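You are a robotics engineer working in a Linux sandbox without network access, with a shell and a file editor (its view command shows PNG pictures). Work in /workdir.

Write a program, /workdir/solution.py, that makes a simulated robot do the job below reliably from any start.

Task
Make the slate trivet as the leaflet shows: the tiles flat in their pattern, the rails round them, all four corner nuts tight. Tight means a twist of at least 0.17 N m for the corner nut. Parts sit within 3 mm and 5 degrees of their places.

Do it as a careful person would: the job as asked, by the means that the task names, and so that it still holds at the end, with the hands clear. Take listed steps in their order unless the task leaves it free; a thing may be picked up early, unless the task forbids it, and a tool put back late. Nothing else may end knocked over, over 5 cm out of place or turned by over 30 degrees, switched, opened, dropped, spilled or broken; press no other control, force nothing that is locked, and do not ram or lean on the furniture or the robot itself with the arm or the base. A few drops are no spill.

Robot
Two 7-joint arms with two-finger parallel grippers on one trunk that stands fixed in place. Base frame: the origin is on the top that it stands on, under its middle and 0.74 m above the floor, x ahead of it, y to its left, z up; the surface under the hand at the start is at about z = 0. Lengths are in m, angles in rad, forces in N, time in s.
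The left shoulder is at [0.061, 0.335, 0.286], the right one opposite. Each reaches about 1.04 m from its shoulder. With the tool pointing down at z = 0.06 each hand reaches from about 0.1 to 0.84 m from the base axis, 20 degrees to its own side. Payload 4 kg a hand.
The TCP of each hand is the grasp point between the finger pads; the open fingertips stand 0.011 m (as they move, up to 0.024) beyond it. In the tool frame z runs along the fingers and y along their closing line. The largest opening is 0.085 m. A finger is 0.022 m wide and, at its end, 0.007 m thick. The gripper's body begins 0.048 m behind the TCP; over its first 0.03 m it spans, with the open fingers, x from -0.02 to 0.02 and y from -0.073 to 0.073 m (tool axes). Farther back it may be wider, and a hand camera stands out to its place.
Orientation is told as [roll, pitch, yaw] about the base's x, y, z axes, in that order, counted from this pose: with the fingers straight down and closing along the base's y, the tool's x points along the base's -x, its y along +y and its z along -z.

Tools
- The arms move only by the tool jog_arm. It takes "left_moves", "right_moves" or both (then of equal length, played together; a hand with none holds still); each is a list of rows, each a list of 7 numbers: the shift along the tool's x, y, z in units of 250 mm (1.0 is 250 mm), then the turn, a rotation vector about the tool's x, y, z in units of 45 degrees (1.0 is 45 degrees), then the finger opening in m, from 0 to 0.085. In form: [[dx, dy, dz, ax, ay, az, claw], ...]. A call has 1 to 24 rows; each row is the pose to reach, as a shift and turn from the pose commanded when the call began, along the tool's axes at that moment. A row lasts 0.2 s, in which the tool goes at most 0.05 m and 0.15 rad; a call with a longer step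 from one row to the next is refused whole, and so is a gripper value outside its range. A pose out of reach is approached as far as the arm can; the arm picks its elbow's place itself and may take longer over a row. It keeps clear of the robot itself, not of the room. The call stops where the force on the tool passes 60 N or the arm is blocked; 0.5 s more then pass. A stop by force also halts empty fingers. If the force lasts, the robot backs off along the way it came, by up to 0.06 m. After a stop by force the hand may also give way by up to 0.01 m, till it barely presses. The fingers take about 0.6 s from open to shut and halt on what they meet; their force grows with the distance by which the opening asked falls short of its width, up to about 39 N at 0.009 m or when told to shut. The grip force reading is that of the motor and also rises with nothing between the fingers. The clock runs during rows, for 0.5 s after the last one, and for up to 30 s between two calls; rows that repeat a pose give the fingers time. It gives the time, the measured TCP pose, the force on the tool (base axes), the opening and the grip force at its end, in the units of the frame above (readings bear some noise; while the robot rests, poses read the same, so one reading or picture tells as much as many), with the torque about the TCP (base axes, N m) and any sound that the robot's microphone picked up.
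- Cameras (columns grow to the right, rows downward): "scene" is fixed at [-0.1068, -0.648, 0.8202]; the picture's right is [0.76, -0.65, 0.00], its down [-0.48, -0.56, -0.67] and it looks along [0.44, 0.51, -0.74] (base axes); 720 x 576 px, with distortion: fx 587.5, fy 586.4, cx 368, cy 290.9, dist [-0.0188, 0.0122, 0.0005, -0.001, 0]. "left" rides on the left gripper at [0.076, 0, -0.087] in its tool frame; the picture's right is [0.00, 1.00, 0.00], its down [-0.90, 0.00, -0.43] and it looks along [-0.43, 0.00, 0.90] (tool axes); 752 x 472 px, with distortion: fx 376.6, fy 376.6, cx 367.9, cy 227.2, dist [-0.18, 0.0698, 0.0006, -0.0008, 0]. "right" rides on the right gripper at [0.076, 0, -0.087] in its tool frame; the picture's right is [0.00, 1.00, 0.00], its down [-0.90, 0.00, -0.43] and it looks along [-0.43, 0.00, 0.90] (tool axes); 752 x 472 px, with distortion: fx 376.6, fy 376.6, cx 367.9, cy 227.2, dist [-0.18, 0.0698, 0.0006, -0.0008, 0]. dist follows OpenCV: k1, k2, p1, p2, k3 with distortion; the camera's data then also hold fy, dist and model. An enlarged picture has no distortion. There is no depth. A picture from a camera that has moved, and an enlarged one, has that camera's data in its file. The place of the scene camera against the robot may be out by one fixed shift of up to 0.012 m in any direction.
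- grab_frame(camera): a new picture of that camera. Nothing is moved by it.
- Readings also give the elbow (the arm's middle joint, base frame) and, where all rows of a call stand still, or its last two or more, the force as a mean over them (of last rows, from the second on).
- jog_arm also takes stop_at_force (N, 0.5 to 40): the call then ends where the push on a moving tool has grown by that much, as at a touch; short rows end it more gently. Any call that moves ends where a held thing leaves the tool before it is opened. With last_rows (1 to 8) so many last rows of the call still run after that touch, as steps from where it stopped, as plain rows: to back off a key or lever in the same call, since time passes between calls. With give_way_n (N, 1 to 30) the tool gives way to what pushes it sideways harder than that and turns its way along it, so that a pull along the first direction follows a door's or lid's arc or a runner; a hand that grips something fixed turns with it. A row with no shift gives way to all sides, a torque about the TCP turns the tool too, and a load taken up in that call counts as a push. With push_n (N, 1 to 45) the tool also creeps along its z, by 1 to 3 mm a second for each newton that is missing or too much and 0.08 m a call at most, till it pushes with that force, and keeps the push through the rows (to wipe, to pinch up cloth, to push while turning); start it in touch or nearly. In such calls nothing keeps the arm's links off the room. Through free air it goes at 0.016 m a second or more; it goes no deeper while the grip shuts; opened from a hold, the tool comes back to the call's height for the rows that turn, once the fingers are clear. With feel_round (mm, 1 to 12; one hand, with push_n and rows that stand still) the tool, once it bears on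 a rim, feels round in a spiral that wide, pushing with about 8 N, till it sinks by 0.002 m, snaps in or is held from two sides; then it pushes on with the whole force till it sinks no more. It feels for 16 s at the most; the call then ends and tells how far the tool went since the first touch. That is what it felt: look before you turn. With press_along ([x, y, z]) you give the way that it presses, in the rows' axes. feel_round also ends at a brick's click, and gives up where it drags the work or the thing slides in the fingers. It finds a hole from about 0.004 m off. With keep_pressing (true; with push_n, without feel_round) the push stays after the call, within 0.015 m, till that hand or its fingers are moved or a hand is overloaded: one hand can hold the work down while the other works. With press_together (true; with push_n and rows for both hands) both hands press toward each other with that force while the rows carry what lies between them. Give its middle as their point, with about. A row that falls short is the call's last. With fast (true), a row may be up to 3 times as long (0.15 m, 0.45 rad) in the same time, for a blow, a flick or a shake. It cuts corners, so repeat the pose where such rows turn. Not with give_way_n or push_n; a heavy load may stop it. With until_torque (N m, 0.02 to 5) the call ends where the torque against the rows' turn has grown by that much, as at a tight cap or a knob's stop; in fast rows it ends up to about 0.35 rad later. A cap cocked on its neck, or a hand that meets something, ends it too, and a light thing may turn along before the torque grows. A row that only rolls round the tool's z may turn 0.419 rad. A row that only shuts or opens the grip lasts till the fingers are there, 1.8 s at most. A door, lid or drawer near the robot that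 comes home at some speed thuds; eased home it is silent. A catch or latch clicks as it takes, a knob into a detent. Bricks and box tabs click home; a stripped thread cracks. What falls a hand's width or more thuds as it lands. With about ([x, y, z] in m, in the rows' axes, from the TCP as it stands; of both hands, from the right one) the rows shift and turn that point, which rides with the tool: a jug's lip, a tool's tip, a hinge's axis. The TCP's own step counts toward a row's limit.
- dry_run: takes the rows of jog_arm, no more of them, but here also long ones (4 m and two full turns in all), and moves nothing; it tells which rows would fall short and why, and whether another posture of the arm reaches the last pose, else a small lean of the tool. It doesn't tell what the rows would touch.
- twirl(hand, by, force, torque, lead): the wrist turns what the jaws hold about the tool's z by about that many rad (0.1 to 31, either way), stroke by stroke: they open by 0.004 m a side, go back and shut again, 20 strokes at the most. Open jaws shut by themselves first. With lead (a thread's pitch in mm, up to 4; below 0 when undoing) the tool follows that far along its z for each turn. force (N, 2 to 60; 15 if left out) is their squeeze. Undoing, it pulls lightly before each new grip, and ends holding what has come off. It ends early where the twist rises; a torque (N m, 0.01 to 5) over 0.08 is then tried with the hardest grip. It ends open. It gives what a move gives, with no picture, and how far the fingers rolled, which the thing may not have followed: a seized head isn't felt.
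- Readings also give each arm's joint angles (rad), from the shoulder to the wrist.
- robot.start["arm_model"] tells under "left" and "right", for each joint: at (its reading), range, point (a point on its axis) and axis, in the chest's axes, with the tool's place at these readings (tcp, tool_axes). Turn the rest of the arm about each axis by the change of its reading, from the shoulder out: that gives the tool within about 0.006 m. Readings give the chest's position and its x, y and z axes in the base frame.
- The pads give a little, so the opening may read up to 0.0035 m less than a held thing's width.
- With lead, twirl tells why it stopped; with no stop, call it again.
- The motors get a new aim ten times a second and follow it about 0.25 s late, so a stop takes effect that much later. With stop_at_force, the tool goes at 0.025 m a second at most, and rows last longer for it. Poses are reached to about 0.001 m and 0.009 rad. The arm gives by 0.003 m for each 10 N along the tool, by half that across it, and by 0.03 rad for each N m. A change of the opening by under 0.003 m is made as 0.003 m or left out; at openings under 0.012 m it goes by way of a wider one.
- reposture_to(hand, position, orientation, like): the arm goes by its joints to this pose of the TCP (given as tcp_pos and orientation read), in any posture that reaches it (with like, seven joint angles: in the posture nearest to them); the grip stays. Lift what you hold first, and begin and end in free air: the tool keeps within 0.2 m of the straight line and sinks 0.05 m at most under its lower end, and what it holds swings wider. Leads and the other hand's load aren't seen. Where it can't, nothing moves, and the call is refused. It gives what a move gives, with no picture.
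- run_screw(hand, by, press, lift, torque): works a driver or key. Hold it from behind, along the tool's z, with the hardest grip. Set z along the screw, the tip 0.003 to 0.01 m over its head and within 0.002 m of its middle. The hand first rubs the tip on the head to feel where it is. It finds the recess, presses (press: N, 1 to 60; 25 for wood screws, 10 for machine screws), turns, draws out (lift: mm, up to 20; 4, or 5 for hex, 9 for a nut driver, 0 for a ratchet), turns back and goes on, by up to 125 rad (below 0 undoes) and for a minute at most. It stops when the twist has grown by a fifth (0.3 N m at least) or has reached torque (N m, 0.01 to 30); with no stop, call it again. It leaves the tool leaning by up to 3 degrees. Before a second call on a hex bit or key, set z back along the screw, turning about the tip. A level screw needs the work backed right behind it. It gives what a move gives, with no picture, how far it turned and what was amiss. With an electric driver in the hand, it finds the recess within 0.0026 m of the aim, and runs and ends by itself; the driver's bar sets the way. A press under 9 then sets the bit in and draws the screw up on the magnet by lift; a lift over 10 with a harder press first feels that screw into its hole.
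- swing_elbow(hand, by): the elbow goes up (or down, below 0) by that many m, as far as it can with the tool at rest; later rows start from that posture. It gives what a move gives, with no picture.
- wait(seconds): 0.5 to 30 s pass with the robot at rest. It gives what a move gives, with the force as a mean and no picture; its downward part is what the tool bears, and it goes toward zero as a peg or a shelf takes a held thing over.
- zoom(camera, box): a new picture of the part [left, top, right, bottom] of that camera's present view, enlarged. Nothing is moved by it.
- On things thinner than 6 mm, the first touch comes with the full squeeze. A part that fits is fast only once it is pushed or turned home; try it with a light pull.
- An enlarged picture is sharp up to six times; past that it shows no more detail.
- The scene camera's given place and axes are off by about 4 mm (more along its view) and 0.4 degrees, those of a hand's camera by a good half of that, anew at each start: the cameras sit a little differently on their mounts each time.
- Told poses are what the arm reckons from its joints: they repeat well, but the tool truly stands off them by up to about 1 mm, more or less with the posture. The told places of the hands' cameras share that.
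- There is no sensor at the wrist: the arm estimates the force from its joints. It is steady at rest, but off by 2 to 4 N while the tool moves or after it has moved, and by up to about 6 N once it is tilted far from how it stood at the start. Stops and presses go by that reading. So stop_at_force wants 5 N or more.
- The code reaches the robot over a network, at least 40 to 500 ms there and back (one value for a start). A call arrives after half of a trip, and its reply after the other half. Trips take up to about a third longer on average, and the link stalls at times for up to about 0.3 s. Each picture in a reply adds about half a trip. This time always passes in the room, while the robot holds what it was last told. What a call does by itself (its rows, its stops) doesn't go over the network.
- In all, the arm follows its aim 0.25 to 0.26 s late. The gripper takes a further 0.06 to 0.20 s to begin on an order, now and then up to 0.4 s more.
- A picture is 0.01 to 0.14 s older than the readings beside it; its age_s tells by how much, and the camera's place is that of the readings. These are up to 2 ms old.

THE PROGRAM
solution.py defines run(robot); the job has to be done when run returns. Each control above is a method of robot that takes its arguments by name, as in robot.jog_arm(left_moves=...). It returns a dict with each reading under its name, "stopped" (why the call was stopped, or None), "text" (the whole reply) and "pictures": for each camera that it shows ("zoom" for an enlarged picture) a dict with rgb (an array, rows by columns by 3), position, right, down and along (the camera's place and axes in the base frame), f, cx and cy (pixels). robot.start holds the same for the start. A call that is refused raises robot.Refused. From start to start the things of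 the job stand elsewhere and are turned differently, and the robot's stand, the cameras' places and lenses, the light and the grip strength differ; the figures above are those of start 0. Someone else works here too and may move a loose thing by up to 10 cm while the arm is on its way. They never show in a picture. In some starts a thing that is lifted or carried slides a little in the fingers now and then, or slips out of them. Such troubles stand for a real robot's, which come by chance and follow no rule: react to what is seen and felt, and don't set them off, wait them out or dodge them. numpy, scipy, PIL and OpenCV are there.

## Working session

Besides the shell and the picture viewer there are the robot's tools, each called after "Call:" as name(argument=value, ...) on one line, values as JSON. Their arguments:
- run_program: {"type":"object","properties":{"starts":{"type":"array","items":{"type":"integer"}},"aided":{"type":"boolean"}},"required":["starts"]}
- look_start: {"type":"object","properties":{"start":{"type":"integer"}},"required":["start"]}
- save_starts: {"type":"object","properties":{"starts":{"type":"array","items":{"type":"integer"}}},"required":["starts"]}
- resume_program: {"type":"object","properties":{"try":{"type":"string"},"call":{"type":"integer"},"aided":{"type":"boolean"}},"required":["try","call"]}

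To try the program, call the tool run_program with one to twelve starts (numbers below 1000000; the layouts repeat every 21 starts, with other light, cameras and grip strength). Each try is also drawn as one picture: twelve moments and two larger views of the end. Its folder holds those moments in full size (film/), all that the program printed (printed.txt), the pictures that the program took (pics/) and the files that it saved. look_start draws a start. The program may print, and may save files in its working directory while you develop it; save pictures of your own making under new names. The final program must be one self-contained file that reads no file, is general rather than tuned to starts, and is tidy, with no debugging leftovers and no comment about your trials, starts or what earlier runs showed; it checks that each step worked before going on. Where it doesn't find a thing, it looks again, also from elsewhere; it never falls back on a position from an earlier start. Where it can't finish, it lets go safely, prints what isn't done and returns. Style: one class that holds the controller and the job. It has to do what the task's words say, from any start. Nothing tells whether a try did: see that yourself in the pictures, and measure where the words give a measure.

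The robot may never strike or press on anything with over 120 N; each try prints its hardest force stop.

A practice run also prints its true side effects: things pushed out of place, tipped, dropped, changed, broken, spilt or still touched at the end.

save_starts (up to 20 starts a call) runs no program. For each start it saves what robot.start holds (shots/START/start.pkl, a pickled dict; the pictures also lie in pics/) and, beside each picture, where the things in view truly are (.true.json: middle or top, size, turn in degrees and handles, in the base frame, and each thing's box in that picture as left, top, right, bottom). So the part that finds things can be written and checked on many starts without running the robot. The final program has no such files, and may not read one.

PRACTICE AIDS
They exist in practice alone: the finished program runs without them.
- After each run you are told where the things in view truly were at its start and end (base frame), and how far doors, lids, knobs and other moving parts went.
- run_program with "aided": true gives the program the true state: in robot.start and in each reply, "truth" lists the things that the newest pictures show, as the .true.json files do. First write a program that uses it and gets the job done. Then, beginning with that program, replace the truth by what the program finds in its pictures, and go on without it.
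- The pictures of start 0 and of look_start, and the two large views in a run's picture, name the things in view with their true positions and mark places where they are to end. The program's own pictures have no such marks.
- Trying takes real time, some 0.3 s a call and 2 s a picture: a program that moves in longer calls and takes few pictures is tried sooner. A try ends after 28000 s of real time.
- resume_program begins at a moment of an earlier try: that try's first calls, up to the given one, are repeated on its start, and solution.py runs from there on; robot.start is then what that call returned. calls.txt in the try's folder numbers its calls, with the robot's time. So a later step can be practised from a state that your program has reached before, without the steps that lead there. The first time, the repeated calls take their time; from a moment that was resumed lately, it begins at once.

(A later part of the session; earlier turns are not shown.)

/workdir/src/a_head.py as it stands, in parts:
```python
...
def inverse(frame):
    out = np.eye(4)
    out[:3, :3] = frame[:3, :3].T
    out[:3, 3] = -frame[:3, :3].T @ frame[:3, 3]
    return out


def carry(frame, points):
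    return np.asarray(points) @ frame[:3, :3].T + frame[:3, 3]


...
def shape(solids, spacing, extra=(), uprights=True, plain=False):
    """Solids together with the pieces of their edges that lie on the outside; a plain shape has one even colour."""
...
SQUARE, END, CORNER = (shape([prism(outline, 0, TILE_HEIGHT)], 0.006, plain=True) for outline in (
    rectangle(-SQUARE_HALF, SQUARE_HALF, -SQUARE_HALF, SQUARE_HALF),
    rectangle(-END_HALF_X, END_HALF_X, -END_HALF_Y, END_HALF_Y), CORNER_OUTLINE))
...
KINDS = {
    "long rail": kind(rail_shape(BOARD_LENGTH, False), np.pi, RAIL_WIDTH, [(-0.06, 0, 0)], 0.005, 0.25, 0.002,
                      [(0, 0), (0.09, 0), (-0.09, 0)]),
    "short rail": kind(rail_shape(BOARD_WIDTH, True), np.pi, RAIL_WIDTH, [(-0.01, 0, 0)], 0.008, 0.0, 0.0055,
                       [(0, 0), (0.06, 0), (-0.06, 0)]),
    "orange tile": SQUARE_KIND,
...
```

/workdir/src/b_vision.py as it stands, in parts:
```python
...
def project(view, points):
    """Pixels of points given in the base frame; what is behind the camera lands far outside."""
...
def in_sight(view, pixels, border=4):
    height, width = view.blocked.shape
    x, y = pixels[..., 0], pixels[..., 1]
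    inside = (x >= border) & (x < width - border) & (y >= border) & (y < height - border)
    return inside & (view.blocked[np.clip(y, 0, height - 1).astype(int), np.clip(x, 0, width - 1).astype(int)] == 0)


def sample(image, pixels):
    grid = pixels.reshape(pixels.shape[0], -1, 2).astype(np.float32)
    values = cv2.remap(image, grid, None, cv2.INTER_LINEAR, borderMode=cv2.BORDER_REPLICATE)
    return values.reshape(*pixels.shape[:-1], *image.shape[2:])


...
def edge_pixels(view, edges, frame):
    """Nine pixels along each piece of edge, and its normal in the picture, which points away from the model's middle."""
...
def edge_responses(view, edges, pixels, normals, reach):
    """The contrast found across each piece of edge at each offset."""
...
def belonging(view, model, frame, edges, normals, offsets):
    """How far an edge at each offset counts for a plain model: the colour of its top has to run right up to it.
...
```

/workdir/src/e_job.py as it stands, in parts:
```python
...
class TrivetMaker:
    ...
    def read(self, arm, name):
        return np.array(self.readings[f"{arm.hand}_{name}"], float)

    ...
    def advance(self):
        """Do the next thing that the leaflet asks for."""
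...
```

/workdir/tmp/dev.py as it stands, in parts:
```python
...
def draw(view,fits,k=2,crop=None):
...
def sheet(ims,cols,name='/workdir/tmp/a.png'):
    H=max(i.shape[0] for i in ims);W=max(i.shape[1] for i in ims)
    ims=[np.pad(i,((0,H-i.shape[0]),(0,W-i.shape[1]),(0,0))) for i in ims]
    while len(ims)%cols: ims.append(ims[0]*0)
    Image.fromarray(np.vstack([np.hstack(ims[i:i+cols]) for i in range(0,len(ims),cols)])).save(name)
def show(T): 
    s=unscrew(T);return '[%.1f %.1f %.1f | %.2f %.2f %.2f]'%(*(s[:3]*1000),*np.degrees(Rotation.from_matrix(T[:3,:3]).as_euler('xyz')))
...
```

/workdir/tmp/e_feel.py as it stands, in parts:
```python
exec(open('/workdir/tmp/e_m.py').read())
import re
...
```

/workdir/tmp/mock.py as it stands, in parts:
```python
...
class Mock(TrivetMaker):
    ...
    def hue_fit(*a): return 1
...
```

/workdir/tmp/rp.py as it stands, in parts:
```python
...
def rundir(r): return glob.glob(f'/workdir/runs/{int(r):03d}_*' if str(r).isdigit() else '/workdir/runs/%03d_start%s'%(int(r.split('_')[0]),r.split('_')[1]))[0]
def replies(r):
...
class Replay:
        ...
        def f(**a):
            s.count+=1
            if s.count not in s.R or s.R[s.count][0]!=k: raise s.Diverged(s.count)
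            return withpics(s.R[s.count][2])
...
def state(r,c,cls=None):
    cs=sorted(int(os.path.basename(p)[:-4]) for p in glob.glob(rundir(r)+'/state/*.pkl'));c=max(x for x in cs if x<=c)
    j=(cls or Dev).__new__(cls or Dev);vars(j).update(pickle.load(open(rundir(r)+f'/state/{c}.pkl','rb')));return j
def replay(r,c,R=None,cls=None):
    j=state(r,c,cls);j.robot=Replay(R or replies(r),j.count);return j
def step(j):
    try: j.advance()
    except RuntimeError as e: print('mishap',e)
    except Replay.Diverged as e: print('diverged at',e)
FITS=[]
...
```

View /workdir/runs/030_start27/film.png

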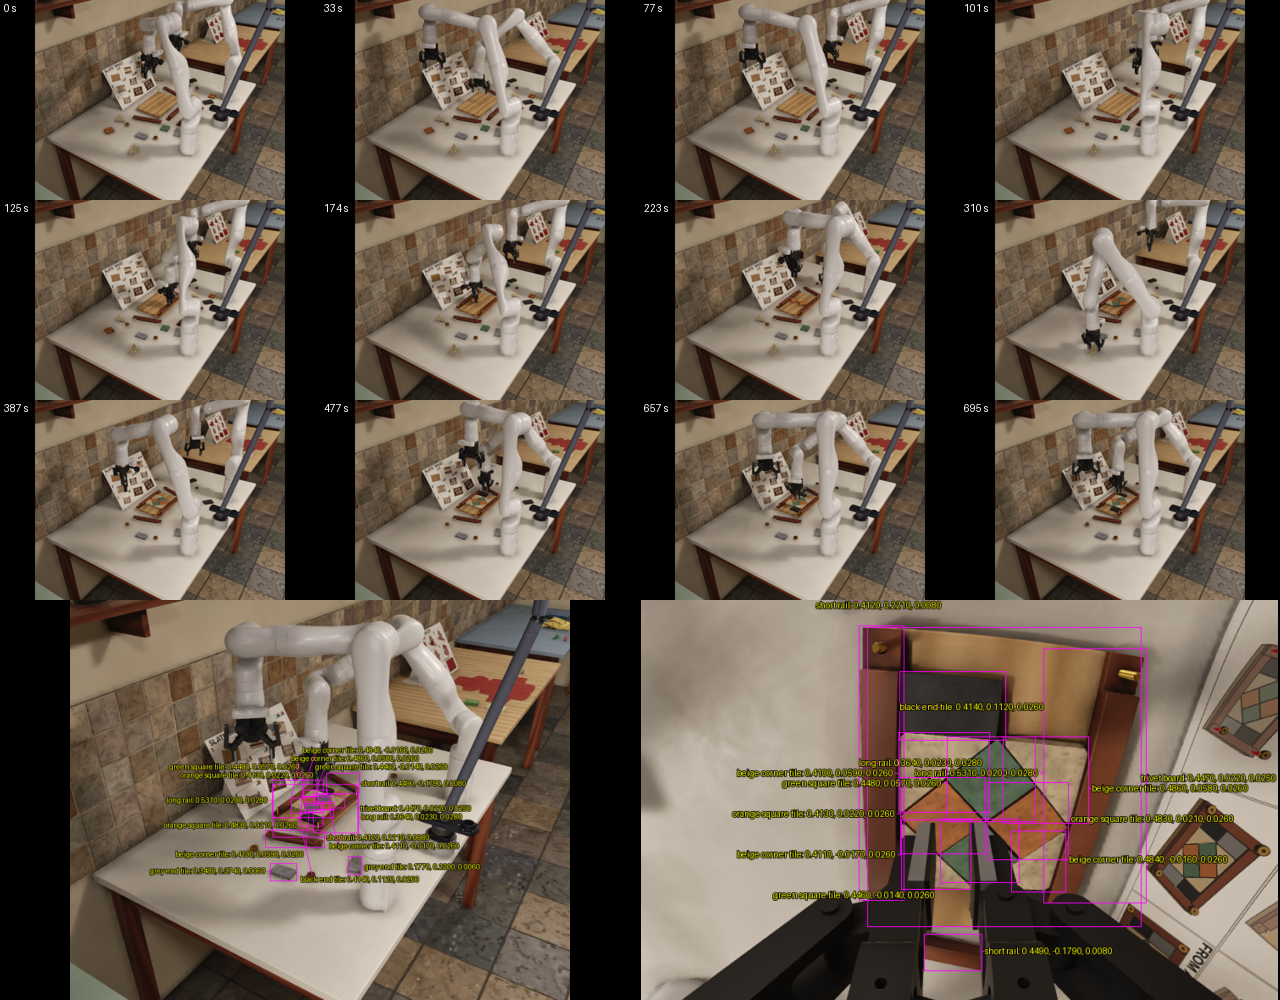

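```bash
cd /workdir; cat src/b_vision.py; sed -n 1,110p src/c_find.py; cat tmp/e_m.py; sed -n 1,60p tmp/dev.py
```

```text
# ---------------------------------------------------------------- pictures

# Tones are the logs of brightness, of red over blue and of red over green.
TONE_MIX = np.array([[1 / 3, 1, 1], [1 / 3, 0, -1], [1 / 3, -1, 0]], np.float32)
STEP = 0.5


def make_camera(picture):
    """The camera of a picture, with a mask for what is hidden from it."""
    frame = pose(*picture["position"])
    frame[:3, :3] = Rotation.from_matrix(np.transpose([picture["right"], picture["down"], picture["along"]])).as_matrix()
    return Item(frame=frame, blocked=np.zeros(np.shape(picture["rgb"])[:2], np.uint8),
                focal=np.array([picture["f"], picture.get("fy", picture["f"])], float),
                centre=np.array([picture["cx"], picture["cy"]], float),
                dist=np.array(picture.get("dist", np.zeros(5)), float))


def make_view(picture):
    """A picture with its camera."""
    rgb = np.asarray(picture["rgb"], np.float32) + 12
    return Item(**vars(make_camera(picture)), light=rgb ** 1.8, tones=np.log(rgb) @ TONE_MIX)


def project(view, points):
    """Pixels of points given in the base frame; what is behind the camera lands far outside."""
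    local = (points - view.frame[:3, 3]) @ view.frame[:3, :3]
    depth = np.maximum(local[..., 2], 1e-3)
    x, y = np.clip(local[..., 0] / depth, -4, 4), np.clip(local[..., 1] / depth, -4, 4)
    k1, k2, p1, p2, k3 = view.dist
    rr = x * x + y * y
    held = np.minimum(rr, 2.2)
    radial = 1 + held * (k1 + held * (k2 + held * k3))
    bent = np.stack([x * radial + 2 * p1 * x * y + p2 * (rr + 2 * x * x),
                     y * radial + p1 * (rr + 2 * y * y) + 2 * p2 * x * y], -1)
    return np.where(local[..., 2:] > 1e-3, bent * view.focal + view.centre, -1e4)


def in_sight(view, pixels, border=4):
    height, width = view.blocked.shape
    x, y = pixels[..., 0], pixels[..., 1]
    inside = (x >= border) & (x < width - border) & (y >= border) & (y < height - border)
    return inside & (view.blocked[np.clip(y, 0, height - 1).astype(int), np.clip(x, 0, width - 1).astype(int)] == 0)


def sample(image, pixels):
    grid = pixels.reshape(pixels.shape[0], -1, 2).astype(np.float32)
    values = cv2.remap(image, grid, None, cv2.INTER_LINEAR, borderMode=cv2.BORDER_REPLICATE)
    return values.reshape(*pixels.shape[:-1], *image.shape[2:])


def block_out(view, corners, grow=0):
    """Mark the convex hull of these points as hidden."""
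    ahead = (corners - view.frame[:3, 3]) @ view.frame[:3, 2] > 0.01
    if ahead.sum() >= 3:
        hull = cv2.convexHull(project(view, corners[ahead]).round().astype(np.int32))
        cv2.fillConvexPoly(view.blocked, hull, 1)
        if grow:
            cv2.polylines(view.blocked, [hull], True, 1, 2 * grow)


def block_fingers(view, tool, opening):
    grow = int(round(view.focal[0] / 110))
    for solid in finger_solids(tool, opening):
        block_out(view, solid.corners, grow)
    side, tip = opening / 2, tip_length(opening)
    inner = [(0.014, side + 0.002, tip - 0.04), (0.014, side + 0.014, tip - 0.04), (0.019, 0.006, -0.075), (0.019, 0.025, -0.075)]
    outer = [(0.014, side + 0.01, tip - 0.047), (0.014, side + 0.031, tip - 0.046), (0.014, 0.025, -0.075), (0.014, 0.066, -0.075)]
    palm = [(0.0375, y, z) for y in (0, 0.015) for z in (-0.0646, -0.075)]
    for link, sign in itertools.product((inner, outer, palm), (1, -1)):
        block_out(view, carry(tool, [(face * x, sign * y, z) for x, y, z in link for face in (1, -1)]), grow)


def block_balls(view, balls):
    """Mark what these balls (x, y, z, radius) hide."""
    for *centre, radius in balls:
        away = centre - view.frame[:3, 3]
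        if np.linalg.norm(away) > 1.2 * radius:
            across = unit(np.cross(away, view.frame[:3, 1]))
            ring = circle(0, 0, radius / np.sqrt(1 - radius ** 2 / (away @ away)), 12)
            block_out(view, centre + ring @ np.array([across, unit(np.cross(away, across))]))


def visible_edges(view, model, frame, blockers):
    """The pieces of a model's edges that the camera sees, which of them form its outline, and what share of it."""
    eye, edges = carry(inverse(frame), view.frame[:3, 3]), model.edges
    sight = unit(eye - edges[:, :3])
    first, second = (sight * edges[:, 7:10]).sum(1), (sight * edges[:, 10:13]).sum(1)
    outline = ((first > 0) != (second > 0)) | ((edges[:, 13] != EDGE) & (first > 0.12))
    keep = np.abs((sight * edges[:, 3:6]).sum(1)) < 0.9
    for solid in model.solids:
        keep &= ~hides(solid, edges[:, :3], eye, -2 * BEVEL)
    facing = max(1, (keep & outline).sum())
    # Beside a neighbour a top edge is all that shows of the outline; a taller neighbour's shadow may lie over it.
    for solid in blockers:
        beside, above = (outside(solid, carry(frame, edges[:, :3] + 0.004 * edges[:, 10:13] + rise * UP)) < 0
                         for rise in (-0.002, 0.002))
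        outline |= beside & (edges[:, 9] > 0.99) & (first > 0.12)
        keep &= ~(beside & above)
    keep &= outline | ((np.minimum(first, second) > 0.12) & ((edges[:, 7:10] * edges[:, 10:13]).sum(1) < 0.8))
    for sign in (-1, 1):
        ends = carry(frame, edges[:, :3] + sign * edges[:, 3:6] * edges[:, 6:7])
        keep &= in_sight(view, project(view, ends))
        for solid in blockers:
            keep &= ~hides(solid, ends + 0.0015 * UP, view.frame[:3, 3], 0.0004)
    return edges[keep], outline[keep], min(1.0, (keep & outline).sum() / facing)


def edge_pixels(view, edges, frame):
    """Nine pixels along each piece of edge, and its normal in the picture, which points away from the model's middle."""
    spread = np.linspace(-1, 1, 9)[None, :, None]
    pixels = project(view, carry(frame, edges[:, None, :3] + spread * (edges[:, 3:6] * edges[:, 6:7])[:, None]))
    normals = unit(pixels[:, -1] - pixels[:, 0])[:, ::-1] * (-1, 1)
    inward = ((pixels[:, 4] - project(view, frame[:3, 3])) * normals).sum(1, keepdims=True) < 0
    return pixels, np.where(inward, -normals, normals)


def edge_responses(view, edges, pixels, normals, reach):
    """The contrast found across each piece of edge at each offset."""
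    pad, count = 8, int(np.ceil(reach / STEP))
    offsets = np.arange(-count - pad, count + pad + 1) * STEP
    spots = pixels[:, None] + offsets[None, :, None, None] * normals[:, None, None]
    profile = sample(view.light, spots).mean(2)
    level = ndimage.uniform_filter1d(ndimage.maximum_filter1d(profile, 2 * pad + 1, axis=1), 3, axis=1)
    slopes = ndimage.gaussian_filter1d(profile, 1.5, axis=1, order=1) / level
    steps = 4 * np.linalg.norm(slopes @ TONE_MIX * (1, 1.6, 2.2), axis=2)
    lines = 14 * (ndimage.gaussian_filter1d(profile, 2.0, axis=1, order=2) / level).mean(2)
    response = np.where(edges[:, 13:] == LINE, np.maximum(lines, 0), steps) * in_sight(view, spots[:, :, 4], 1)
    return offsets[pad:-pad], response[:, pad:-pad]


def belonging(view, model, frame, edges, normals, offsets):
    """How far an edge at each offset counts for a plain model: the colour of its top has to run right up to it.

    That tells its own edges from those of shadows and of neighbours.
    """
    inward = edges * np.r_[0.65, 0.65, 0, np.ones(11)] + np.eye(14)[2] * model.top
    own = sample(view.tones, edge_pixels(view, inward, frame)[0]).mean(1, keepdims=True)
    behind = np.r_[offsets[0] + STEP * np.arange(-16, 0), offsets] - 2
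    spots = edge_pixels(view, edges, frame)[0][:, None] + behind[None, :, None, None] * normals[:, None, None]
    unlike = (((sample(view.tones, spots).mean(2) - own) / (0.2, 0.12, 0.08)) ** 2).sum(2)
    alike = np.exp(-0.5 * ndimage.maximum_filter1d(unlike, 17, axis=1)[:, 8:-8])
    return (0.25 + 0.75 * alike) * np.where(edges[:, 9:10] > 0.99, 1.0, 0.6)


def best_match(jacobian, strengths, offsets, slack, finest):
    """The change of pose that lays most edge pieces on found edges, by a search from coarse to fine."""
    dice, index = np.random.default_rng(0), np.arange(len(jacobian))
    changes = np.vstack([np.zeros(6), dice.normal(size=(1500, 6)) * slack])
    width = max(finest, offsets[-1] / 6)
    while True:
        span = int(np.ceil(1.5 * width / STEP))
        dome = -0.4 * (np.arange(-span, span + 1) * STEP / width) ** 2
        near = ndimage.grey_dilation(strengths, structure=dome[None], mode="constant").clip(0)
        near[:, [0, -1]] = 0
        bins = np.clip((changes @ jacobian.T - offsets[0]) / STEP + 0.5, 0, len(offsets) - 1).astype(int)
        score = near[index, bins].sum(1) - 0.15 * ((changes / slack) ** 2).sum(1)
        changes = changes[np.argsort(-score)[:50]]
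        if width <= finest:
            return changes[0]
        scaled = jacobian * slack / (0.6 * width)
        spread = np.linalg.cholesky(np.linalg.inv(scaled.T @ scaled / len(scaled) + 4 * np.eye(6)))
        changes = np.vstack([changes, changes.repeat(30, 0) + dice.normal(size=(1500, 6)) @ spread.T * slack])
        width = max(finest, 0.6 * width)


def fit(view, model, frame, slack, blockers=()):
    """Fit a model to the edges of a picture.

    slack gives, for each shift and turn in the model's own axes, how far the guess may be out.
    The result holds the pose, the share of the outline that was found, and how strongly the edges support it.
    """
    slack, start = np.maximum(np.array(slack, float), 1e-7), frame
    finest = max(0.7, 0.00025 * view.focal[0] / np.linalg.norm(frame[:3, 3] - view.frame[:3, 3]))
    for stage, leeway in enumerate((slack, slack / 4, slack * 0)):
        edges, outline, whole = visible_edges(view, model, frame, blockers)
        if outline.sum() < 4:
            return Item(frame=start, share=0.0, support=0.0, whole=0.0, seen=0)
        pixels, normals = edge_pixels(view, edges, frame)
        nudges = [project(view, carry(frame @ screw(1e-5 * axis), edges[:, :3])) for axis in np.eye(6)]
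        jacobian = np.stack([((nudged - pixels[:, 4]) * normals).sum(1) / 1e-5 for nudged in nudges], 1)
        reach = min(70, 2.2 * np.linalg.norm(jacobian * leeway, axis=1).max() + 3 * finest)
        offsets, response = edge_responses(view, edges, pixels, normals, reach)
        peaks = np.where(response >= ndimage.maximum_filter1d(response, 3), response, 0)
        worth = belonging(view, model, frame, edges, normals, offsets) if model.plain else np.where(outline, 1.0, 0.4)[:, None]
        strengths = worth * peaks ** 2 / (peaks ** 2 + 0.1 ** 2)
        if stage < 2:
            frame = frame @ screw(best_match(jacobian, strengths, offsets, leeway, finest))
    drift, change, index = unscrew(inverse(start) @ frame), np.zeros(6), np.arange(len(edges))
    for _ in range(6):
        nearness = np.exp(-0.5 * ((offsets - (jacobian @ change)[:, None]) / finest) ** 2)
        best = np.clip((strengths * nearness).argmax(1), 1, len(offsets) - 2)
        before, peak, after = (response[index, best + k] for k in (-1, 0, 1))
        found = offsets[best] + STEP * np.clip(0.5 * (before - after) / np.minimum(before - 2 * peak + after, -1e-6), -1, 1)
        miss = (found - jacobian @ change) / finest
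        weight = strengths[index, best] / (1 + miss ** 2) ** 2 / finest ** 2
        normal = jacobian.T @ (weight[:, None] * jacobian) + np.diag(1 / slack ** 2)
        change = np.linalg.solve(normal, jacobian.T @ (weight * found) - drift / slack ** 2)
    # The two edges of a narrow joint between tiles blur into one.
    good = (np.abs(miss) < (2.4 if model.plain else 1.6)) & (peaks[index, best] > 0.06)
    # A long part matches along its sides wherever it slides, so the least supported direction caps the share.
    across = unit(jacobian[:, :2])
    weakest = eigvalsh(*(across[pieces].T @ across[pieces] + 1.5 * np.eye(2) for pieces in (good & outline, outline)))[0]
    return Item(frame=frame @ screw(change), share=min(good[outline].mean(), weakest + 0.3), whole=whole, edges=edges,
                support=weight.sum() * finest ** 2 / outline.sum(), seen=int(outline.sum()), good=good, outline=outline,
                normals=normals, pixels=pixels[:, 4] + normals * found[:, None])


def misses(view, result, frame):
    """By how many millimetres the edges found in a fit miss the model, were it at this pose."""
    points = carry(frame, result.edges[result.good, :3])
    across = ((project(view, points) - result.pixels[result.good]) * result.normals[result.good]).sum(1)
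    return 1000 * across * np.linalg.norm(points - view.frame[:3, 3], axis=1) / view.focal[0]
# ---------------------------------------------------------------- finding things

# Lowest and highest tones of each thing against the bare table.
COLOURS = {name: np.array(ranges).T for name, ranges in {
    "table": [(-0.5, 0.25), (-0.08, 0.1), (-0.05, 0.05)],
    "board": [(-0.65, -0.1), (0.36, 0.68), (0.12, 0.28)],
    "long rail": [(-1.6, -0.3), (0.25, 0.95), (0.22, 0.65)],
    "short rail": [(-1.6, -0.3), (0.25, 0.95), (0.22, 0.65)],
    "orange tile": [(-0.85, -0.25), (0.55, 1.1), (0.29, 0.52)],
    "green tile": [(-1.2, -0.15), (-0.2, 0.05), (-0.35, -0.11)],
    "beige tile": [(-0.6, 0.05), (0.14, 0.31), (0.02, 0.13)],
    "grey tile": [(-0.62, -0.2), (-0.18, -0.045), (-0.05, 0.03)],
    "black tile": [(-2.2, -0.72), (-0.15, 0.08), (-0.05, 0.07)],
    "nut": [(-1.7, 0.5), (0.3, 1.5), (-0.05, 0.38)],
}.items()}


def likeness(name, tones):
    low, high = COLOURS[family(name)]
    return np.clip(np.minimum(tones - low, high - tones) / (0.2, 0.065, 0.05) + 1, 0, 1).min(-1)


def table_tint(view):
    """The tones of the bare table: the least warm of the bright colours in the picture."""
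    tones = view.tones[::4, ::4][view.blocked[::4, ::4] == 0]
    tones = tones[tones[:, 0] > np.percentile(tones[:, 0], 95) - 0.4]
    return np.median(tones[np.abs(tones[:, 1] - np.percentile(tones[:, 1], 15)) < 0.08], 0)


def lighting(tones):
    """How bright the bare table would be where the table or the board shows these tones."""
    return tones[..., 0] + 0.35 * np.clip(tones[..., 1] / 0.5, 0, 1)


def chart(view, z, middle, radius, cell):
    """A picture laid out on the level z as seen from straight above, in tones against the table."""
    steps = np.arange(-radius, radius, cell)
    points = np.dstack(np.meshgrid(middle[0] + steps, middle[1] + steps, [z]))
    pixels = project(view, points)
    seen = in_sight(view, pixels) & (unit(view.frame[:3, 3] - points)[..., 2] > 0.3)
    tones = sample(cv2.GaussianBlur(view.tones, (0, 0), 0.8), pixels) - view.tint.astype(np.float32)
    window = np.ones((2 * int(0.04 / cell) + 1,) * 2, np.uint8)
    light = cv2.dilate(np.where(seen, lighting(tones), -9).astype(np.float32), window)
    light = cv2.erode(np.where(seen, light, 9).astype(np.float32), window)
    bare = (seen & (np.abs(tones[..., 1]) < 0.1) & (tones[..., 0] > light - 0.1)).astype(np.float32)
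    size = (int(0.12 / cell),) * 2
    tones[..., 1:] -= cv2.blur(tones[..., 1:] * bare[..., None], size) / (cv2.blur(bare, size)[..., None] + 0.05)
    tones[..., 0] -= np.maximum(light, -1.0)
    return Item(points=points, tones=tones, seen=seen, cell=cell)


def best_places(plan, evidence, model, period, band, least):
    """Poses, best first, where the evidence fills a model's outline and is lacking round it."""
    size = np.linalg.norm(model.outline, axis=1).max()
    steps = np.arange(-int((size + band) / plan.cell) - 1, int((size + band) / plan.cell) + 2) * plan.cell
    grid, column = np.dstack(np.meshgrid(steps, steps, [0.0])), prism(model.outline, -1, 1)
    yaws = np.linspace(0, period, max(1, int(period * size / (0.7 * band))), endpoint=False)
    best, best_yaw = np.full(evidence.shape, -1.0, np.float32), np.zeros(evidence.shape)
    for yaw in yaws:
        distance = outside(placed(column, pose(yaw=yaw)), grid)
        inner, outer = distance < -0.15 * band, (distance > 0.3 * band) & (distance < 1.2 * band)
        kernel = (inner / inner.sum() - outer / outer.sum()).astype(np.float32)
        score = cv2.filter2D(evidence.astype(np.float32), -1, kernel, borderType=cv2.BORDER_CONSTANT)
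        best_yaw[score > best] = yaw
        best = np.maximum(best, score)
    peaks = np.argwhere((best > least) & (best >= ndimage.maximum_filter(best, int(0.025 / plan.cell))))
    peaks = sorted(map(tuple, peaks), key=lambda peak: -best[peak])
    return [pose(*plan.points[peak][:2], 0, best_yaw[peak]) for peak in peaks[:8]]


def colour_fit(view, name, frame):
    """How well a part's top has its colour, how far that runs on past a side, and how bare its surroundings are."""
    model = KINDS[name].shape
    outline, normals = model.outline, model.body.normals[:-2, :2]
    middles = (outline + np.roll(outline, -1, 0)) / 2

    def tones_at(points, z):
        pixels = project(view, carry(frame, np.c_[points, np.full(len(points), z)]))
        return sample(view.tones, pixels[None])[0] - view.tint, in_sight(view, pixels)

    ring, seen = tones_at(np.vstack([p + d * normals for p in (outline, middles) for d in (0.014, 0.024)]), 0)
    top, shown = tones_at(np.vstack([f * p for p in (outline, middles) for f in (0.45, 0.6, 0.75)]), model.top)
    if seen.sum() < 4 or shown.sum() < 4:
        return 0.0, 1.0, 0.0
    white = np.array([np.percentile(lighting(ring[seen]), 70), 0, 0])
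    bare = np.maximum(likeness("table", ring[seen] - white), likeness("board", ring[seen] - white))
    beyond = [tones_at(middles + 0.008 * normals, z) for z in (0, model.top)]
    spill = np.min([likeness(name, tones - white) * visible for tones, visible in beyond], 0)
    return likeness(name, top[shown] - white).mean(), spill.max(), bare.mean() * (white[0] > -0.9)


def hue_fit(view, name, frame):
    """How much of a part's top has its hue, however bright it is; from close by, colours may look paler."""
    model = KINDS[name].shape
    ring = np.vstack([model.outline, (model.outline + np.roll(model.outline, -1, 0)) / 2])
    points = np.vstack([np.c_[share * ring, np.full(len(ring), model.top)] for share in (0.45, 0.6, 0.75)])
    pixels = project(view, carry(frame, points))
    tones = sample(view.tones, pixels[None])[0][in_sight(view, pixels)] - view.tint
    tones[:, 0] = COLOURS[family(name)][:, 0].mean()
    return max(likeness(name, tones * (1, gain, gain)).mean() for gain in (1, 1.4)) if len(tones) else 0.0


def find_parts(view, names, middle, radius):
    """The parts of these kinds that lie on the table within a square round the middle."""
    plan, found = chart(view, 0.008, middle, radius, 0.002), []
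    for name in names:
        kind = KINDS[name]
        size = np.abs(kind.shape.outline).max()
        slack = (max(0.003, 0.08 * size), 0.003, 0.0005, 0, 0, min(0.08, 0.002 / size) if kind.period else 0)
        for guess in best_places(plan, likeness(name, plan.tones) * plan.seen, kind.shape, kind.period, 0.009, 0.42):
exec(open('/workdir/tmp/rp.py').read().split("if __name__")[0])
def look(run,c,pick=lambda F:F,k=2):
    R=replies(run);j=replay(run,c-1,R);FITS.clear();print('from',j.count);step(j)
    return j,R
import sys,pickle,json,time,glob,os
from PIL import Image
SRC=os.environ.get('SRC','/workdir/src')
for f in sorted(glob.glob(SRC+'/[a-d]_*.py')): exec(compile(open(f).read(),f,'exec'))
np.set_printoptions(precision=4,suppress=True,linewidth=200)
_mv=make_view
def make_view(p):
    v=_mv(p);v.rgb=np.asarray(p['rgb'],np.float32);return v
def ld(run,n): return pickle.load(open(f'/workdir/runs/{run}/{n}.pkl','rb'))
def tool_of(d,h):
    T=np.eye(4);T[:3,:3]=Rotation.from_euler('xyz',d[h+'_orientation']).as_matrix();T=T@TOOL_DOWN;T[:3,3]=d[h+'_tcp_pos'];return T
MOUNT0=np.eye(4);MOUNT0[:3,:3]=Rotation.from_matrix(np.array([[0,1,0],[-.9026,0,-.4305],[-.4305,0,.9026]]).T).as_matrix();MOUNT0[:3,3]=[.076,0,-.087]
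def hview(p,mount=MOUNT0,h=None):
    h=h or p.get('hand','left');T=tool_of(p['state'],h);v=make_view(p,T@mount);block_fingers(v,T,p['state'][h+'_opening']);v.tool=T;return v
def draw(view,fits,k=2,crop=None):
    im=view.rgb.copy();im[view.blocked>0]=im[view.blocked>0]*.7+[0,0,70]
    im=cv2.resize(im.clip(0,255).astype(np.uint8),None,fx=k,fy=k,interpolation=cv2.INTER_CUBIC)
    for r in fits:
        if not hasattr(r,'edges'): continue
        for e,g,o in zip(r.edges,r.good,r.outline):
            a,b=(project(view,carry(r.frame,[e[:3]-e[3:6]*e[6]*.6,e[:3]+e[3:6]*e[6]*.6]))+.5)*k-.5
            cv2.line(im,tuple((a*16).round().astype(int)),tuple((b*16).round().astype(int)),((0,255,0) if o else (0,200,255)) if g else (255,0,0),1,cv2.LINE_AA,4)
    if crop is not None: im=im[crop[1]*k:crop[3]*k,crop[0]*k:crop[2]*k]
    return im
def sheet(ims,cols,name='/workdir/tmp/a.png'):
    H=max(i.shape[0] for i in ims);W=max(i.shape[1] for i in ims)
    ims=[np.pad(i,((0,H-i.shape[0]),(0,W-i.shape[1]),(0,0))) for i in ims]
    while len(ims)%cols: ims.append(ims[0]*0)
    Image.fromarray(np.vstack([np.hstack(ims[i:i+cols]) for i in range(0,len(ims),cols)])).save(name)
def show(T): 
    s=unscrew(T);return '[%.1f %.1f %.1f | %.2f %.2f %.2f]'%(*(s[:3]*1000),*np.degrees(Rotation.from_matrix(T[:3,:3]).as_euler('xyz')))
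def tpose(t):
    T=pose(*t['centre'][:2],t['foot_top_z'][0],np.radians(t['yaw']))
    if 'board' in t['name']: return raised(T,BOARD_HEIGHT)
    if 'beige' in t['name']: c=CORNER_MIDDLE-(CORNER_LEG-CORNER_CLIP)/2;return T@pose(c,c)
    return T
def tkind(t):
    w=t['name'].split();return t['name'] if 'rail' in t['name'] else 'nut' if 'nut' in w else w[0]+' '+w[-1]
def start(s): return pickle.load(open(f'/workdir/shots/{s}/start.pkl','rb'))
def truth(s):
    out={}
    for c in ('scene','left','right'):
        j=json.load(open(f'/workdir/shots/{s}/pics/000_{c}.true.json'));j=j if isinstance(j,list) else j['things']
        for t in j: out[(t['name'],*t['centre'])]=t
    return list(out.values())
```

```bash
cd /workdir; cat > tmp/e_27.py <<'E'
exec(open('/workdir/tmp/e_m.py').read())
R=replies('30_27');ims=[]
for c in (353,359,364):
    j=replay('30_27',c-1,R);j.troubles=(RuntimeError,);FITS.clear();print('from',j.count)
    hf=[]
    step(j)
    F=[f for f in FITS if f[1] is END]
    for v,m,r,g in F[-4:]:
        print(c,show(inverse(j.board)@r.frame),'share %.2f sup %.2f whole %.2f seen %d hue %.2f'%(r.share,r.support,r.whole,r.seen,hue_fit(v,'black tile',r.frame)), 'good',r.good[r.outline].mean())
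    v,m,r,g=F[-2]
    ring = np.vstack([END.outline, (END.outline + np.roll(END.outline, -1, 0)) / 2])
    points = np.vstack([np.c_[share * ring, np.full(len(ring), END.top)] for share in (0.45, 0.6, 0.75)])
    pixels = project(v, carry(r.frame, points));t=sample(v.tones, pixels[None])[0][in_sight(v, pixels)] - v.tint;print(t.mean(0),t.std(0),v.tint)
    ims.append(draw(v,[r],2,(230,60,560,330)))
sheet(ims,2)
E
python tmp/e_27.py
```

```text
from 345
mishap the black tile isn't where it was
353 [89.8 35.8 -0.0 | 0.00 0.00 0.15] share 0.32 sup 0.48 whole 0.82 seen 28 hue 1.00 good 0.32142857142857145
353 [89.8 35.8 -0.0 | 0.00 0.00 0.14] share 0.32 sup 0.48 whole 0.82 seen 28 hue 1.00 good 0.32142857142857145
353 [103.1 35.9 -0.0 | -0.00 -0.00 0.13] share 0.29 sup 0.14 whole 0.82 seen 28 hue 0.62 good 0.2857142857142857
353 [89.8 35.8 -0.0 | -0.00 -0.00 0.14] share 0.32 sup 0.48 whole 0.82 seen 28 hue 1.00 good 0.32142857142857145
[-0.9689  0.1627  0.0777] [0.2546 0.26   0.1019] [5.2391 0.1927 0.0796]
from 357
mishap the black tile isn't where it was
359 [92.4 39.6 12.8 | 0.83 -2.81 0.08] share 0.24 sup 0.35 whole 0.97 seen 33 hue 1.00 good 0.24242424242424243
359 [92.4 32.8 12.7 | 0.83 -2.81 -0.02] share 0.21 sup 0.36 whole 1.00 seen 34 hue 1.00 good 0.20588235294117646
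[-1.1329 -0.0414 -0.0027] [0.0575 0.0118 0.0146] [5.2704 0.1927 0.0796]
from 362
mishap the black tile isn't where it was
364 [89.8 35.9 -0.0 | 0.00 0.00 0.16] share 0.43 sup 0.51 whole 0.82 seen 28 hue 1.00 good 0.42857142857142855
364 [89.8 35.9 -0.0 | 0.00 0.00 0.13] share 0.43 sup 0.51 whole 0.82 seen 28 hue 1.00 good 0.42857142857142855
[-1.1327 -0.0395  0.0037] [0.0941 0.014  0.0068] [5.2103 0.1927 0.0796]
```

View /workdir/tmp/a.png

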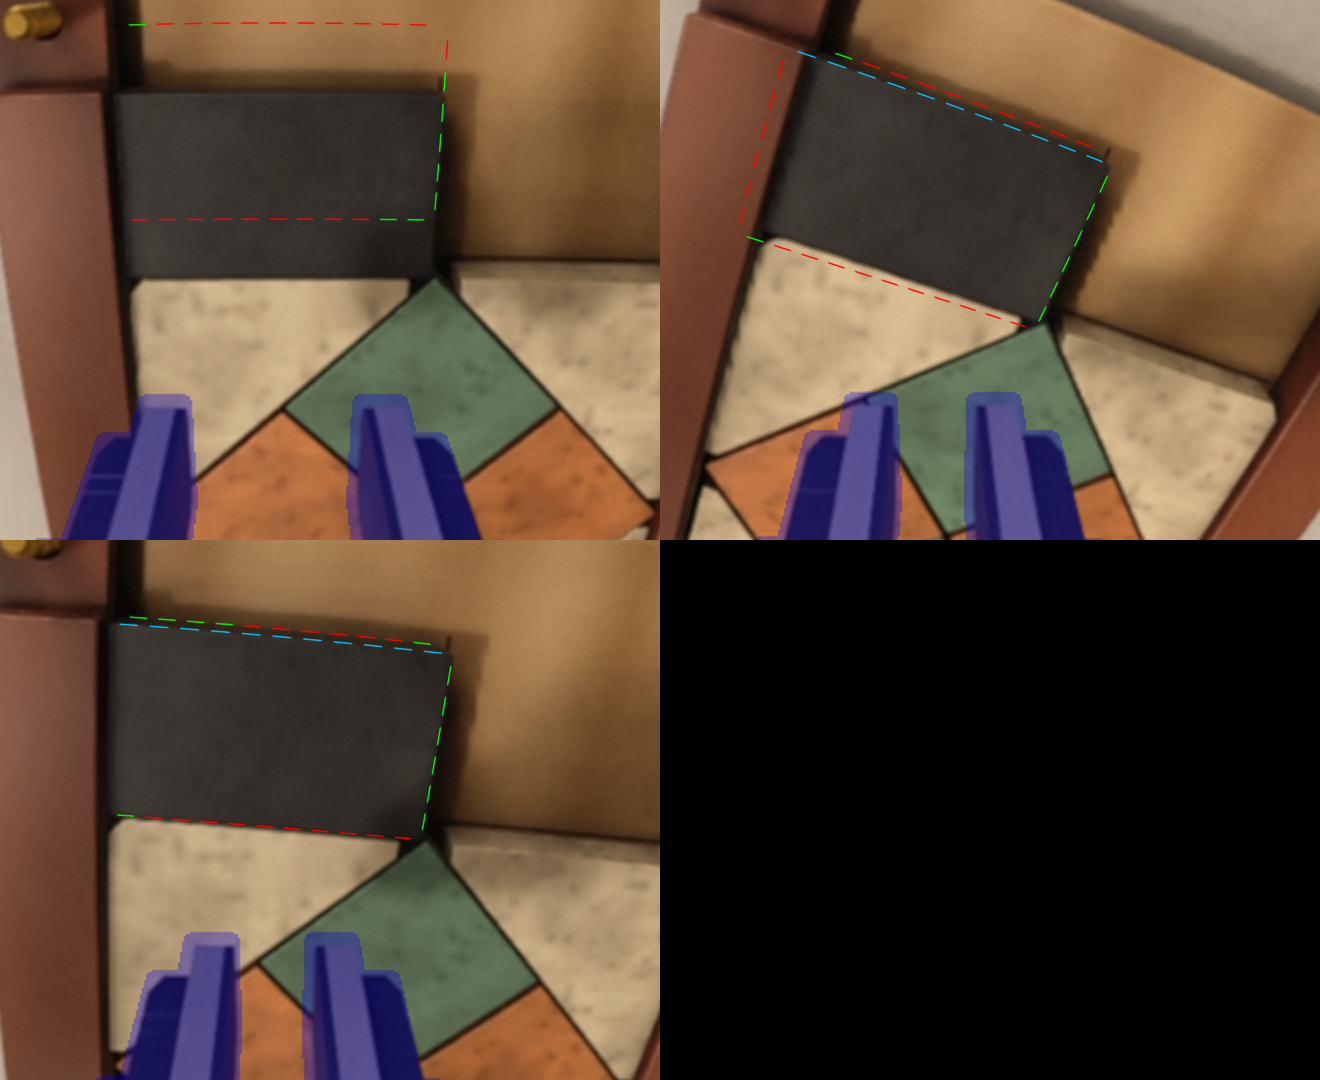

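```bash
cd /workdir; cat > tmp/e_27.py <<'E'
exec(open('/workdir/tmp/e_m.py').read())
R=replies('30_27');ims=[]
for c in (353,364):
    j=replay('30_27',c-1,R);j.troubles=(RuntimeError,);FITS.clear();print('from',j.count)
    step(j)
    F=[f for f in FITS if f[1] is END]
    v,m,r,g=F[0]
    px,nr=edge_pixels(v,r.edges,r.frame);off,resp=edge_responses(v,r.edges,px,nr,6);w=belonging(v,m,r.frame,r.edges,nr,off)
    np.set_printoptions(precision=2,linewidth=250)
    print(off)
    for i in range(2,len(r.edges),5): print((r.edges[i,:3]*1000).round(),r.outline[i],r.good[i],'\n ',(resp[i]*100).astype(int),'\n ',(w[i]*100).astype(int))
    im=(255*(v.rgb/255)**.5).astype(np.uint8);v.rgb=im.astype(np.float32)
    ims.append(draw(v,[r],4,(280,85,480,220)));ims.append(draw(v,[],4,(280,85,480,220)))
sheet(ims,2)
E
python tmp/e_27.py
```

```text
from 345
mishap the black tile isn't where it was
[-6.  -5.5 -5.  -4.5 -4.  -3.5 -3.  -2.5 -2.  -1.5 -1.  -0.5  0.   0.5  1.   1.5  2.   2.5  3.   3.5  4.   4.5  5.   5.5  6. ]
[ -3. -34.  12.] True True 
  [ 4  4  5  6  7  8 10 13 18 25 32 37 38 35 29 22 17 14 14 14 14 13 12 13 15] 
  [92 90 89 88 87 87 85 84 82 79 76 73 68 61 50 38 29 25 25 25 25 25 25 25 25]
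[ 20. -24.  12.] False True 
  [ 3  3  4  4  2  3  8 15 22 30 41 51 56 54 49 44 40 37 33 29 24 20 16 13 10] 
  [96 96 96 96 95 94 94 93 92 92 92 92 91 86 73 57 37 28 25 25 25 25 25 25 25]
[20.  6. 12.] False True 
  [ 2  3  2  2  1  5  9 12 18 30 47 61 64 56 46 37 31 29 28 27 24 21 18 14 10] 
  [99 99 99 99 99 99 99 99 99 99 99 99 98 94 87 62 39 28 25 25 25 25 25 25 25]
[ 20. -30.   0.] True False 
  [14 21 32 44 52 54 50 45 42 39 37 34 30 26 22 18 13  9  7  7  7  8 10 13 18] 
  [49 49 49 49 49 49 47 38 28 19 15 15 15 15 15 15 15 15 15 15 15 15 15 15 15]
[20.  0.  0.] True False 
  [17 24 36 50 59 59 53 45 37 32 29 28 27 24 20 15 11  8  6  6  7  8 10 13 17] 
  [58 58 58 58 58 55 50 41 29 19 16 15 15 15 15 15 15 15 15 15 15 15 15 15 15]
[20. 30.  0.] True True 
  [ 2 10 24 39 50 51 43 31 19 12 10 10 11 10 10 12 14 15 16 16 16 15 13 12 11] 
  [59 59 59 59 59 59 59 55 45 24 16 15 15 15 15 15 15 15 15 15 15 15 15 15 15]
[-20.   6.  12.] True False 
  [ 3  3  3  3  3  2  1  4  6  7  8  9 14 24 38 52 58 55 44 30 17  9  6  4  1] 
  [99 99 99 99 99 99 99 99 99 99 99 99 99 98 88 71 45 32 29 25 25 25 25 25 25]
[-20. -24.  12.] True False 
  [ 3  2  3  3  3  4  6  6  7  8  9 12 18 30 44 54 58 52 40 25 14 10  8  5  2] 
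  [49 49 47 46 45 44 44 44 44 44 43 41 39 36 31 28 26 25 25 25 25 25 25 25 25]
from 362
mishap the black tile isn't where it was
[-6.  -5.5 -5.  -4.5 -4.  -3.5 -3.  -2.5 -2.  -1.5 -1.  -0.5  0.   0.5  1.   1.5  2.   2.5  3.   3.5  4.   4.5  5.   5.5  6. ]
[ -3. -34.  12.] True True 
  [ 0  1  3  5  8 11 14 17 21 26 33 39 40 38 31 23 16 11  9 11 14 16 15 13 14] 
  [94 94 94 94 94 94 94 94 94 94 94 95 95 94 84 64 40 28 25 25 25 25 25 25 25]
[ 20. -24.  12.] False True 
  [ 3  2  2  1  1  3  8 13 21 31 41 48 49 47 42 39 37 36 36 34 31 27 22 17 12] 
  [96 96 95 94 93 93 93 92 91 91 91 91 91 90 80 61 43 31 27 25 25 25 25 25 25]
[20.  6. 12.] False True 
  [ 1  3  2  1  2  4  7 11 18 28 42 53 56 51 44 38 34 31 30 29 27 25 21 16 12] 
  [98 98 98 98 98 98 98 98 98 98 98 98 98 97 90 72 48 33 27 25 25 25 25 25 25]
[ 20. -30.   0.] True True 
  [17 28 37 43 44 42 39 38 38 38 38 37 35 31 27 22 15  9  7  7  7  7  9 11 15] 
  [48 48 48 48 48 48 47 37 27 20 17 15 15 15 15 15 15 15 15 15 15 15 15 15 15]
[20.  0.  0.] True False 
  [16 24 36 48 53 51 46 41 37 33 31 29 27 24 20 16 13 11 10  9  8  7  7  8 11] 
  [59 59 59 59 58 56 52 44 31 21 17 15 15 15 15 15 15 15 15 15 15 15 15 15 15]
[20. 30.  0.] True True 
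  [ 2 12 30 46 53 49 38 25 16 11  9  9 11 14 16 15 13 11 11 13 15 16 16 14 13] 
  [59 59 59 59 59 59 59 56 39 21 15 15 15 15 15 15 15 15 15 15 15 15 15 15 15]
[-20.   6.  12.] True False 
  [ 2  4  4  3  0  1  4  6  8  8  9 11 17 29 42 53 56 52 40 25 14  8  5  4  2] 
  [99 99 99 99 99 99 99 98 98 98 98 98 98 94 79 55 39 32 27 25 25 25 25 25 25]
[-20. -24.  12.] True False 
  [ 4  5  6  5  4  4  5  7  8  9  9 10 13 22 36 50 58 56 47 33 20 11  7  4  2] 
  [74 74 73 73 72 70 68 65 64 63 62 61 58 54 44 33 27 26 26 26 25 25 25 25 25]
```

View /workdir/tmp/a.png

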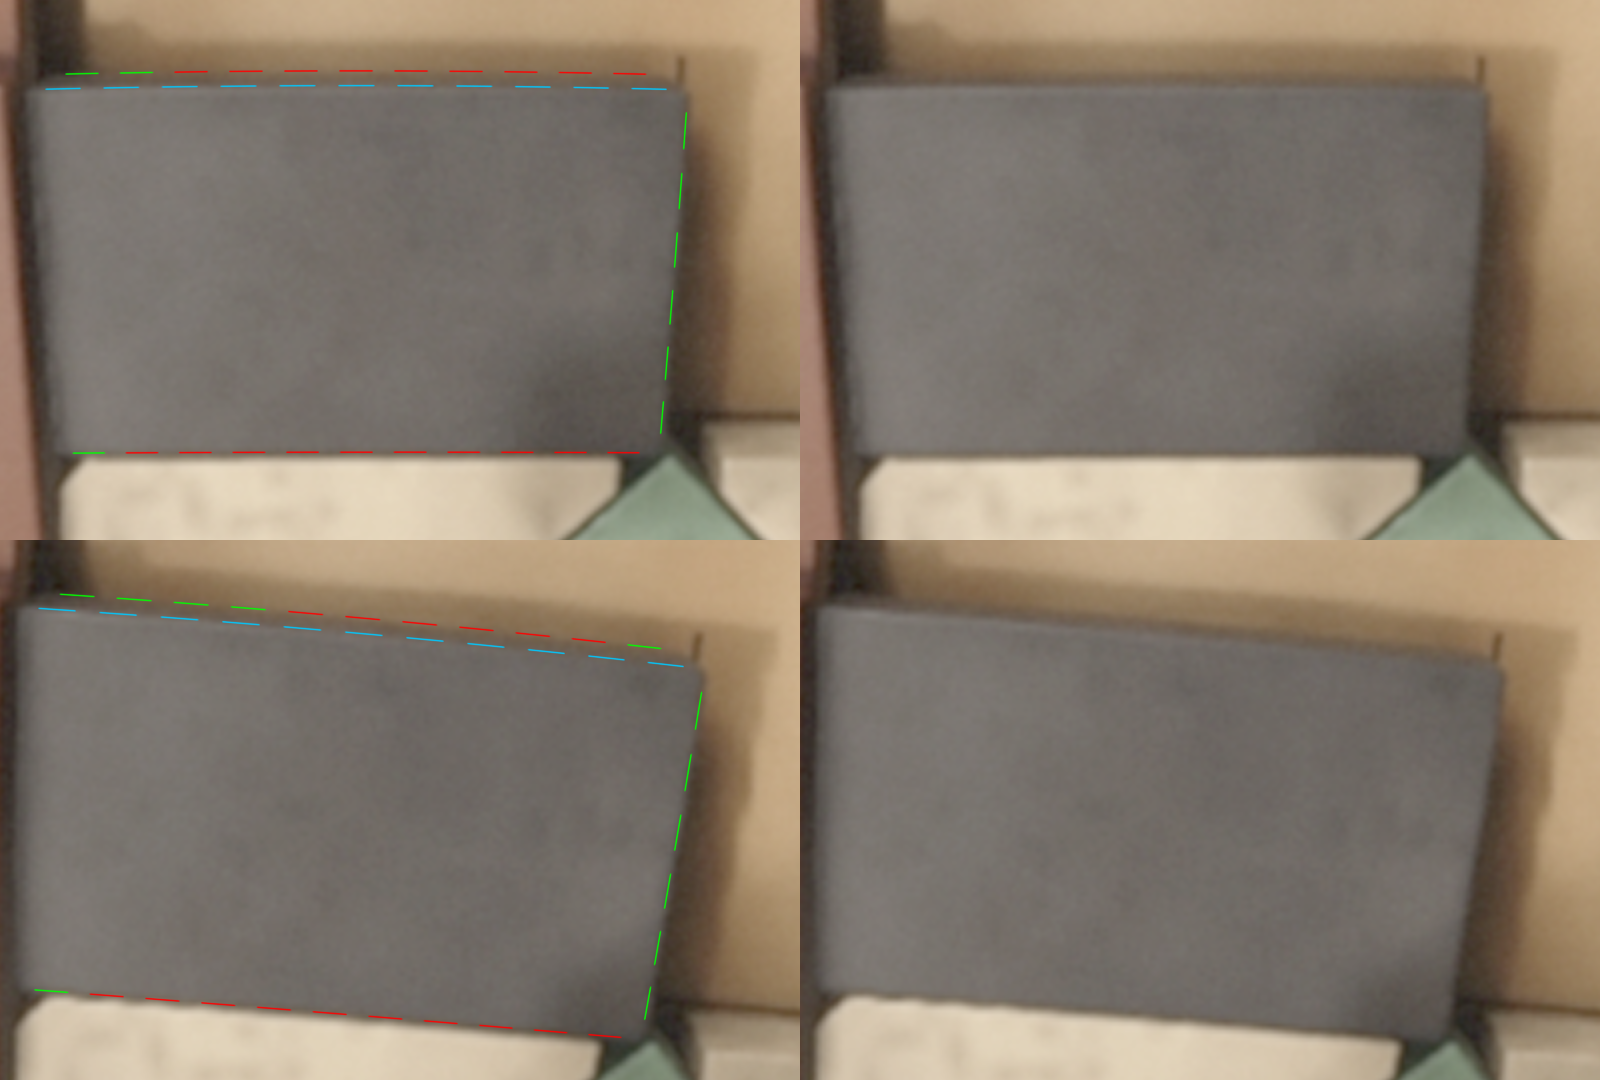

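```bash
cd /workdir; cat > tmp/e_sh.py <<'E'
import sys
args=sys.argv[1:];sys.argv=sys.argv[:1]
exec(open('/workdir/tmp/rp.py').read().split("if __name__")[0])
def shr(r,mask):
    n=r.normals
    return r.good[mask].mean() if mask.sum() else 0
class Log(Dev):
    def match(self,view,part,guess,reach):
        r=super().match(view,part,guess,reach)
        if KINDS[part.name].shape.plain and r.seen:
            tops=r.edges[:,9]>.99;across=r.normals
            weakest=eigvalsh(*(across[p].T@across[p]+1.5*np.eye(2) for p in (r.good&tops,tops)))[0]
            st=min(shr(r,tops),weakest+.3);hue=hue_fit(view,part.name,r.frame);least=np.interp(hue,(0.4,0.8),(0.93,0.55))
            caller=sys._getframe(1).f_code.co_name
            if caller=='<genexpr>' or caller=='<listcomp>': caller=sys._getframe(2).f_code.co_name
            rec=dict(run=run,call=self.robot.count,name=part.name,share=r.share,top=st,sup=r.support,hue=hue,least=least,whole=r.whole,frame=r.frame,board=self.board,caller=caller,merit=r.merit,reach=reach)
            if (st>least)!=(r.share>least) and not r.merit and r.whole>.2:
                c=project(view,r.frame[:3,3]).astype(int);x,y=np.clip(c[0]-110,0,530),np.clip(c[1]-90,0,290)
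                rec['im']=draw(view,[r],1,(x,y,x+220,y+180))
            OUT.append(rec)
        return r
    def say(s,t): pass
for run in args:
    OUT=[];R=replies(run)
    cs=sorted(int(os.path.basename(p)[:-4]) for p in glob.glob(rundir(run)+'/state/*.pkl'))
    for c in cs:
        j=replay(run,c,R,Log);j.troubles=(RuntimeError,)
        if all(s.done for s in j.seats if s.name!='nut') and not all(s.done for s in j.seats): continue
        FITS.clear()
        try: j.advance()
        except (RuntimeError,ValueError,Replay.Diverged) as e: pass
    pickle.dump(OUT,open(f'/workdir/tmp/sh_{run}.pkl','wb'));print(run,len(OUT),flush=True)
E
export OMP_NUM_THREADS=1 OPENBLAS_NUM_THREADS=1
(python tmp/e_sh.py 30_22 30_24 30_25 30_27 26_26 26_32 > tmp/s0.txt 2>&1 &) ; time python tmp/e_sh.py 30_29 30_31 30_55 30_49 26_36 26_41 26_39 2>&1 | tail; sleep 20; cat tmp/s0.txt
```

```text
30_29 292
30_31 278
30_55 322
30_49 324
Traceback (most recent call last):
  File "/workdir/tmp/e_sh.py", line 30, in <module>
    try: j.advance()
         ~~~~~~~~~^^
  File "e_job.py", line 1144, in advance
AttributeError: 'Log' object has no attribute 'detours'
30_22 309
30_24 268
30_25 280
real	2m32.460s
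user	2m27.417s
sys	0m2.111s
```

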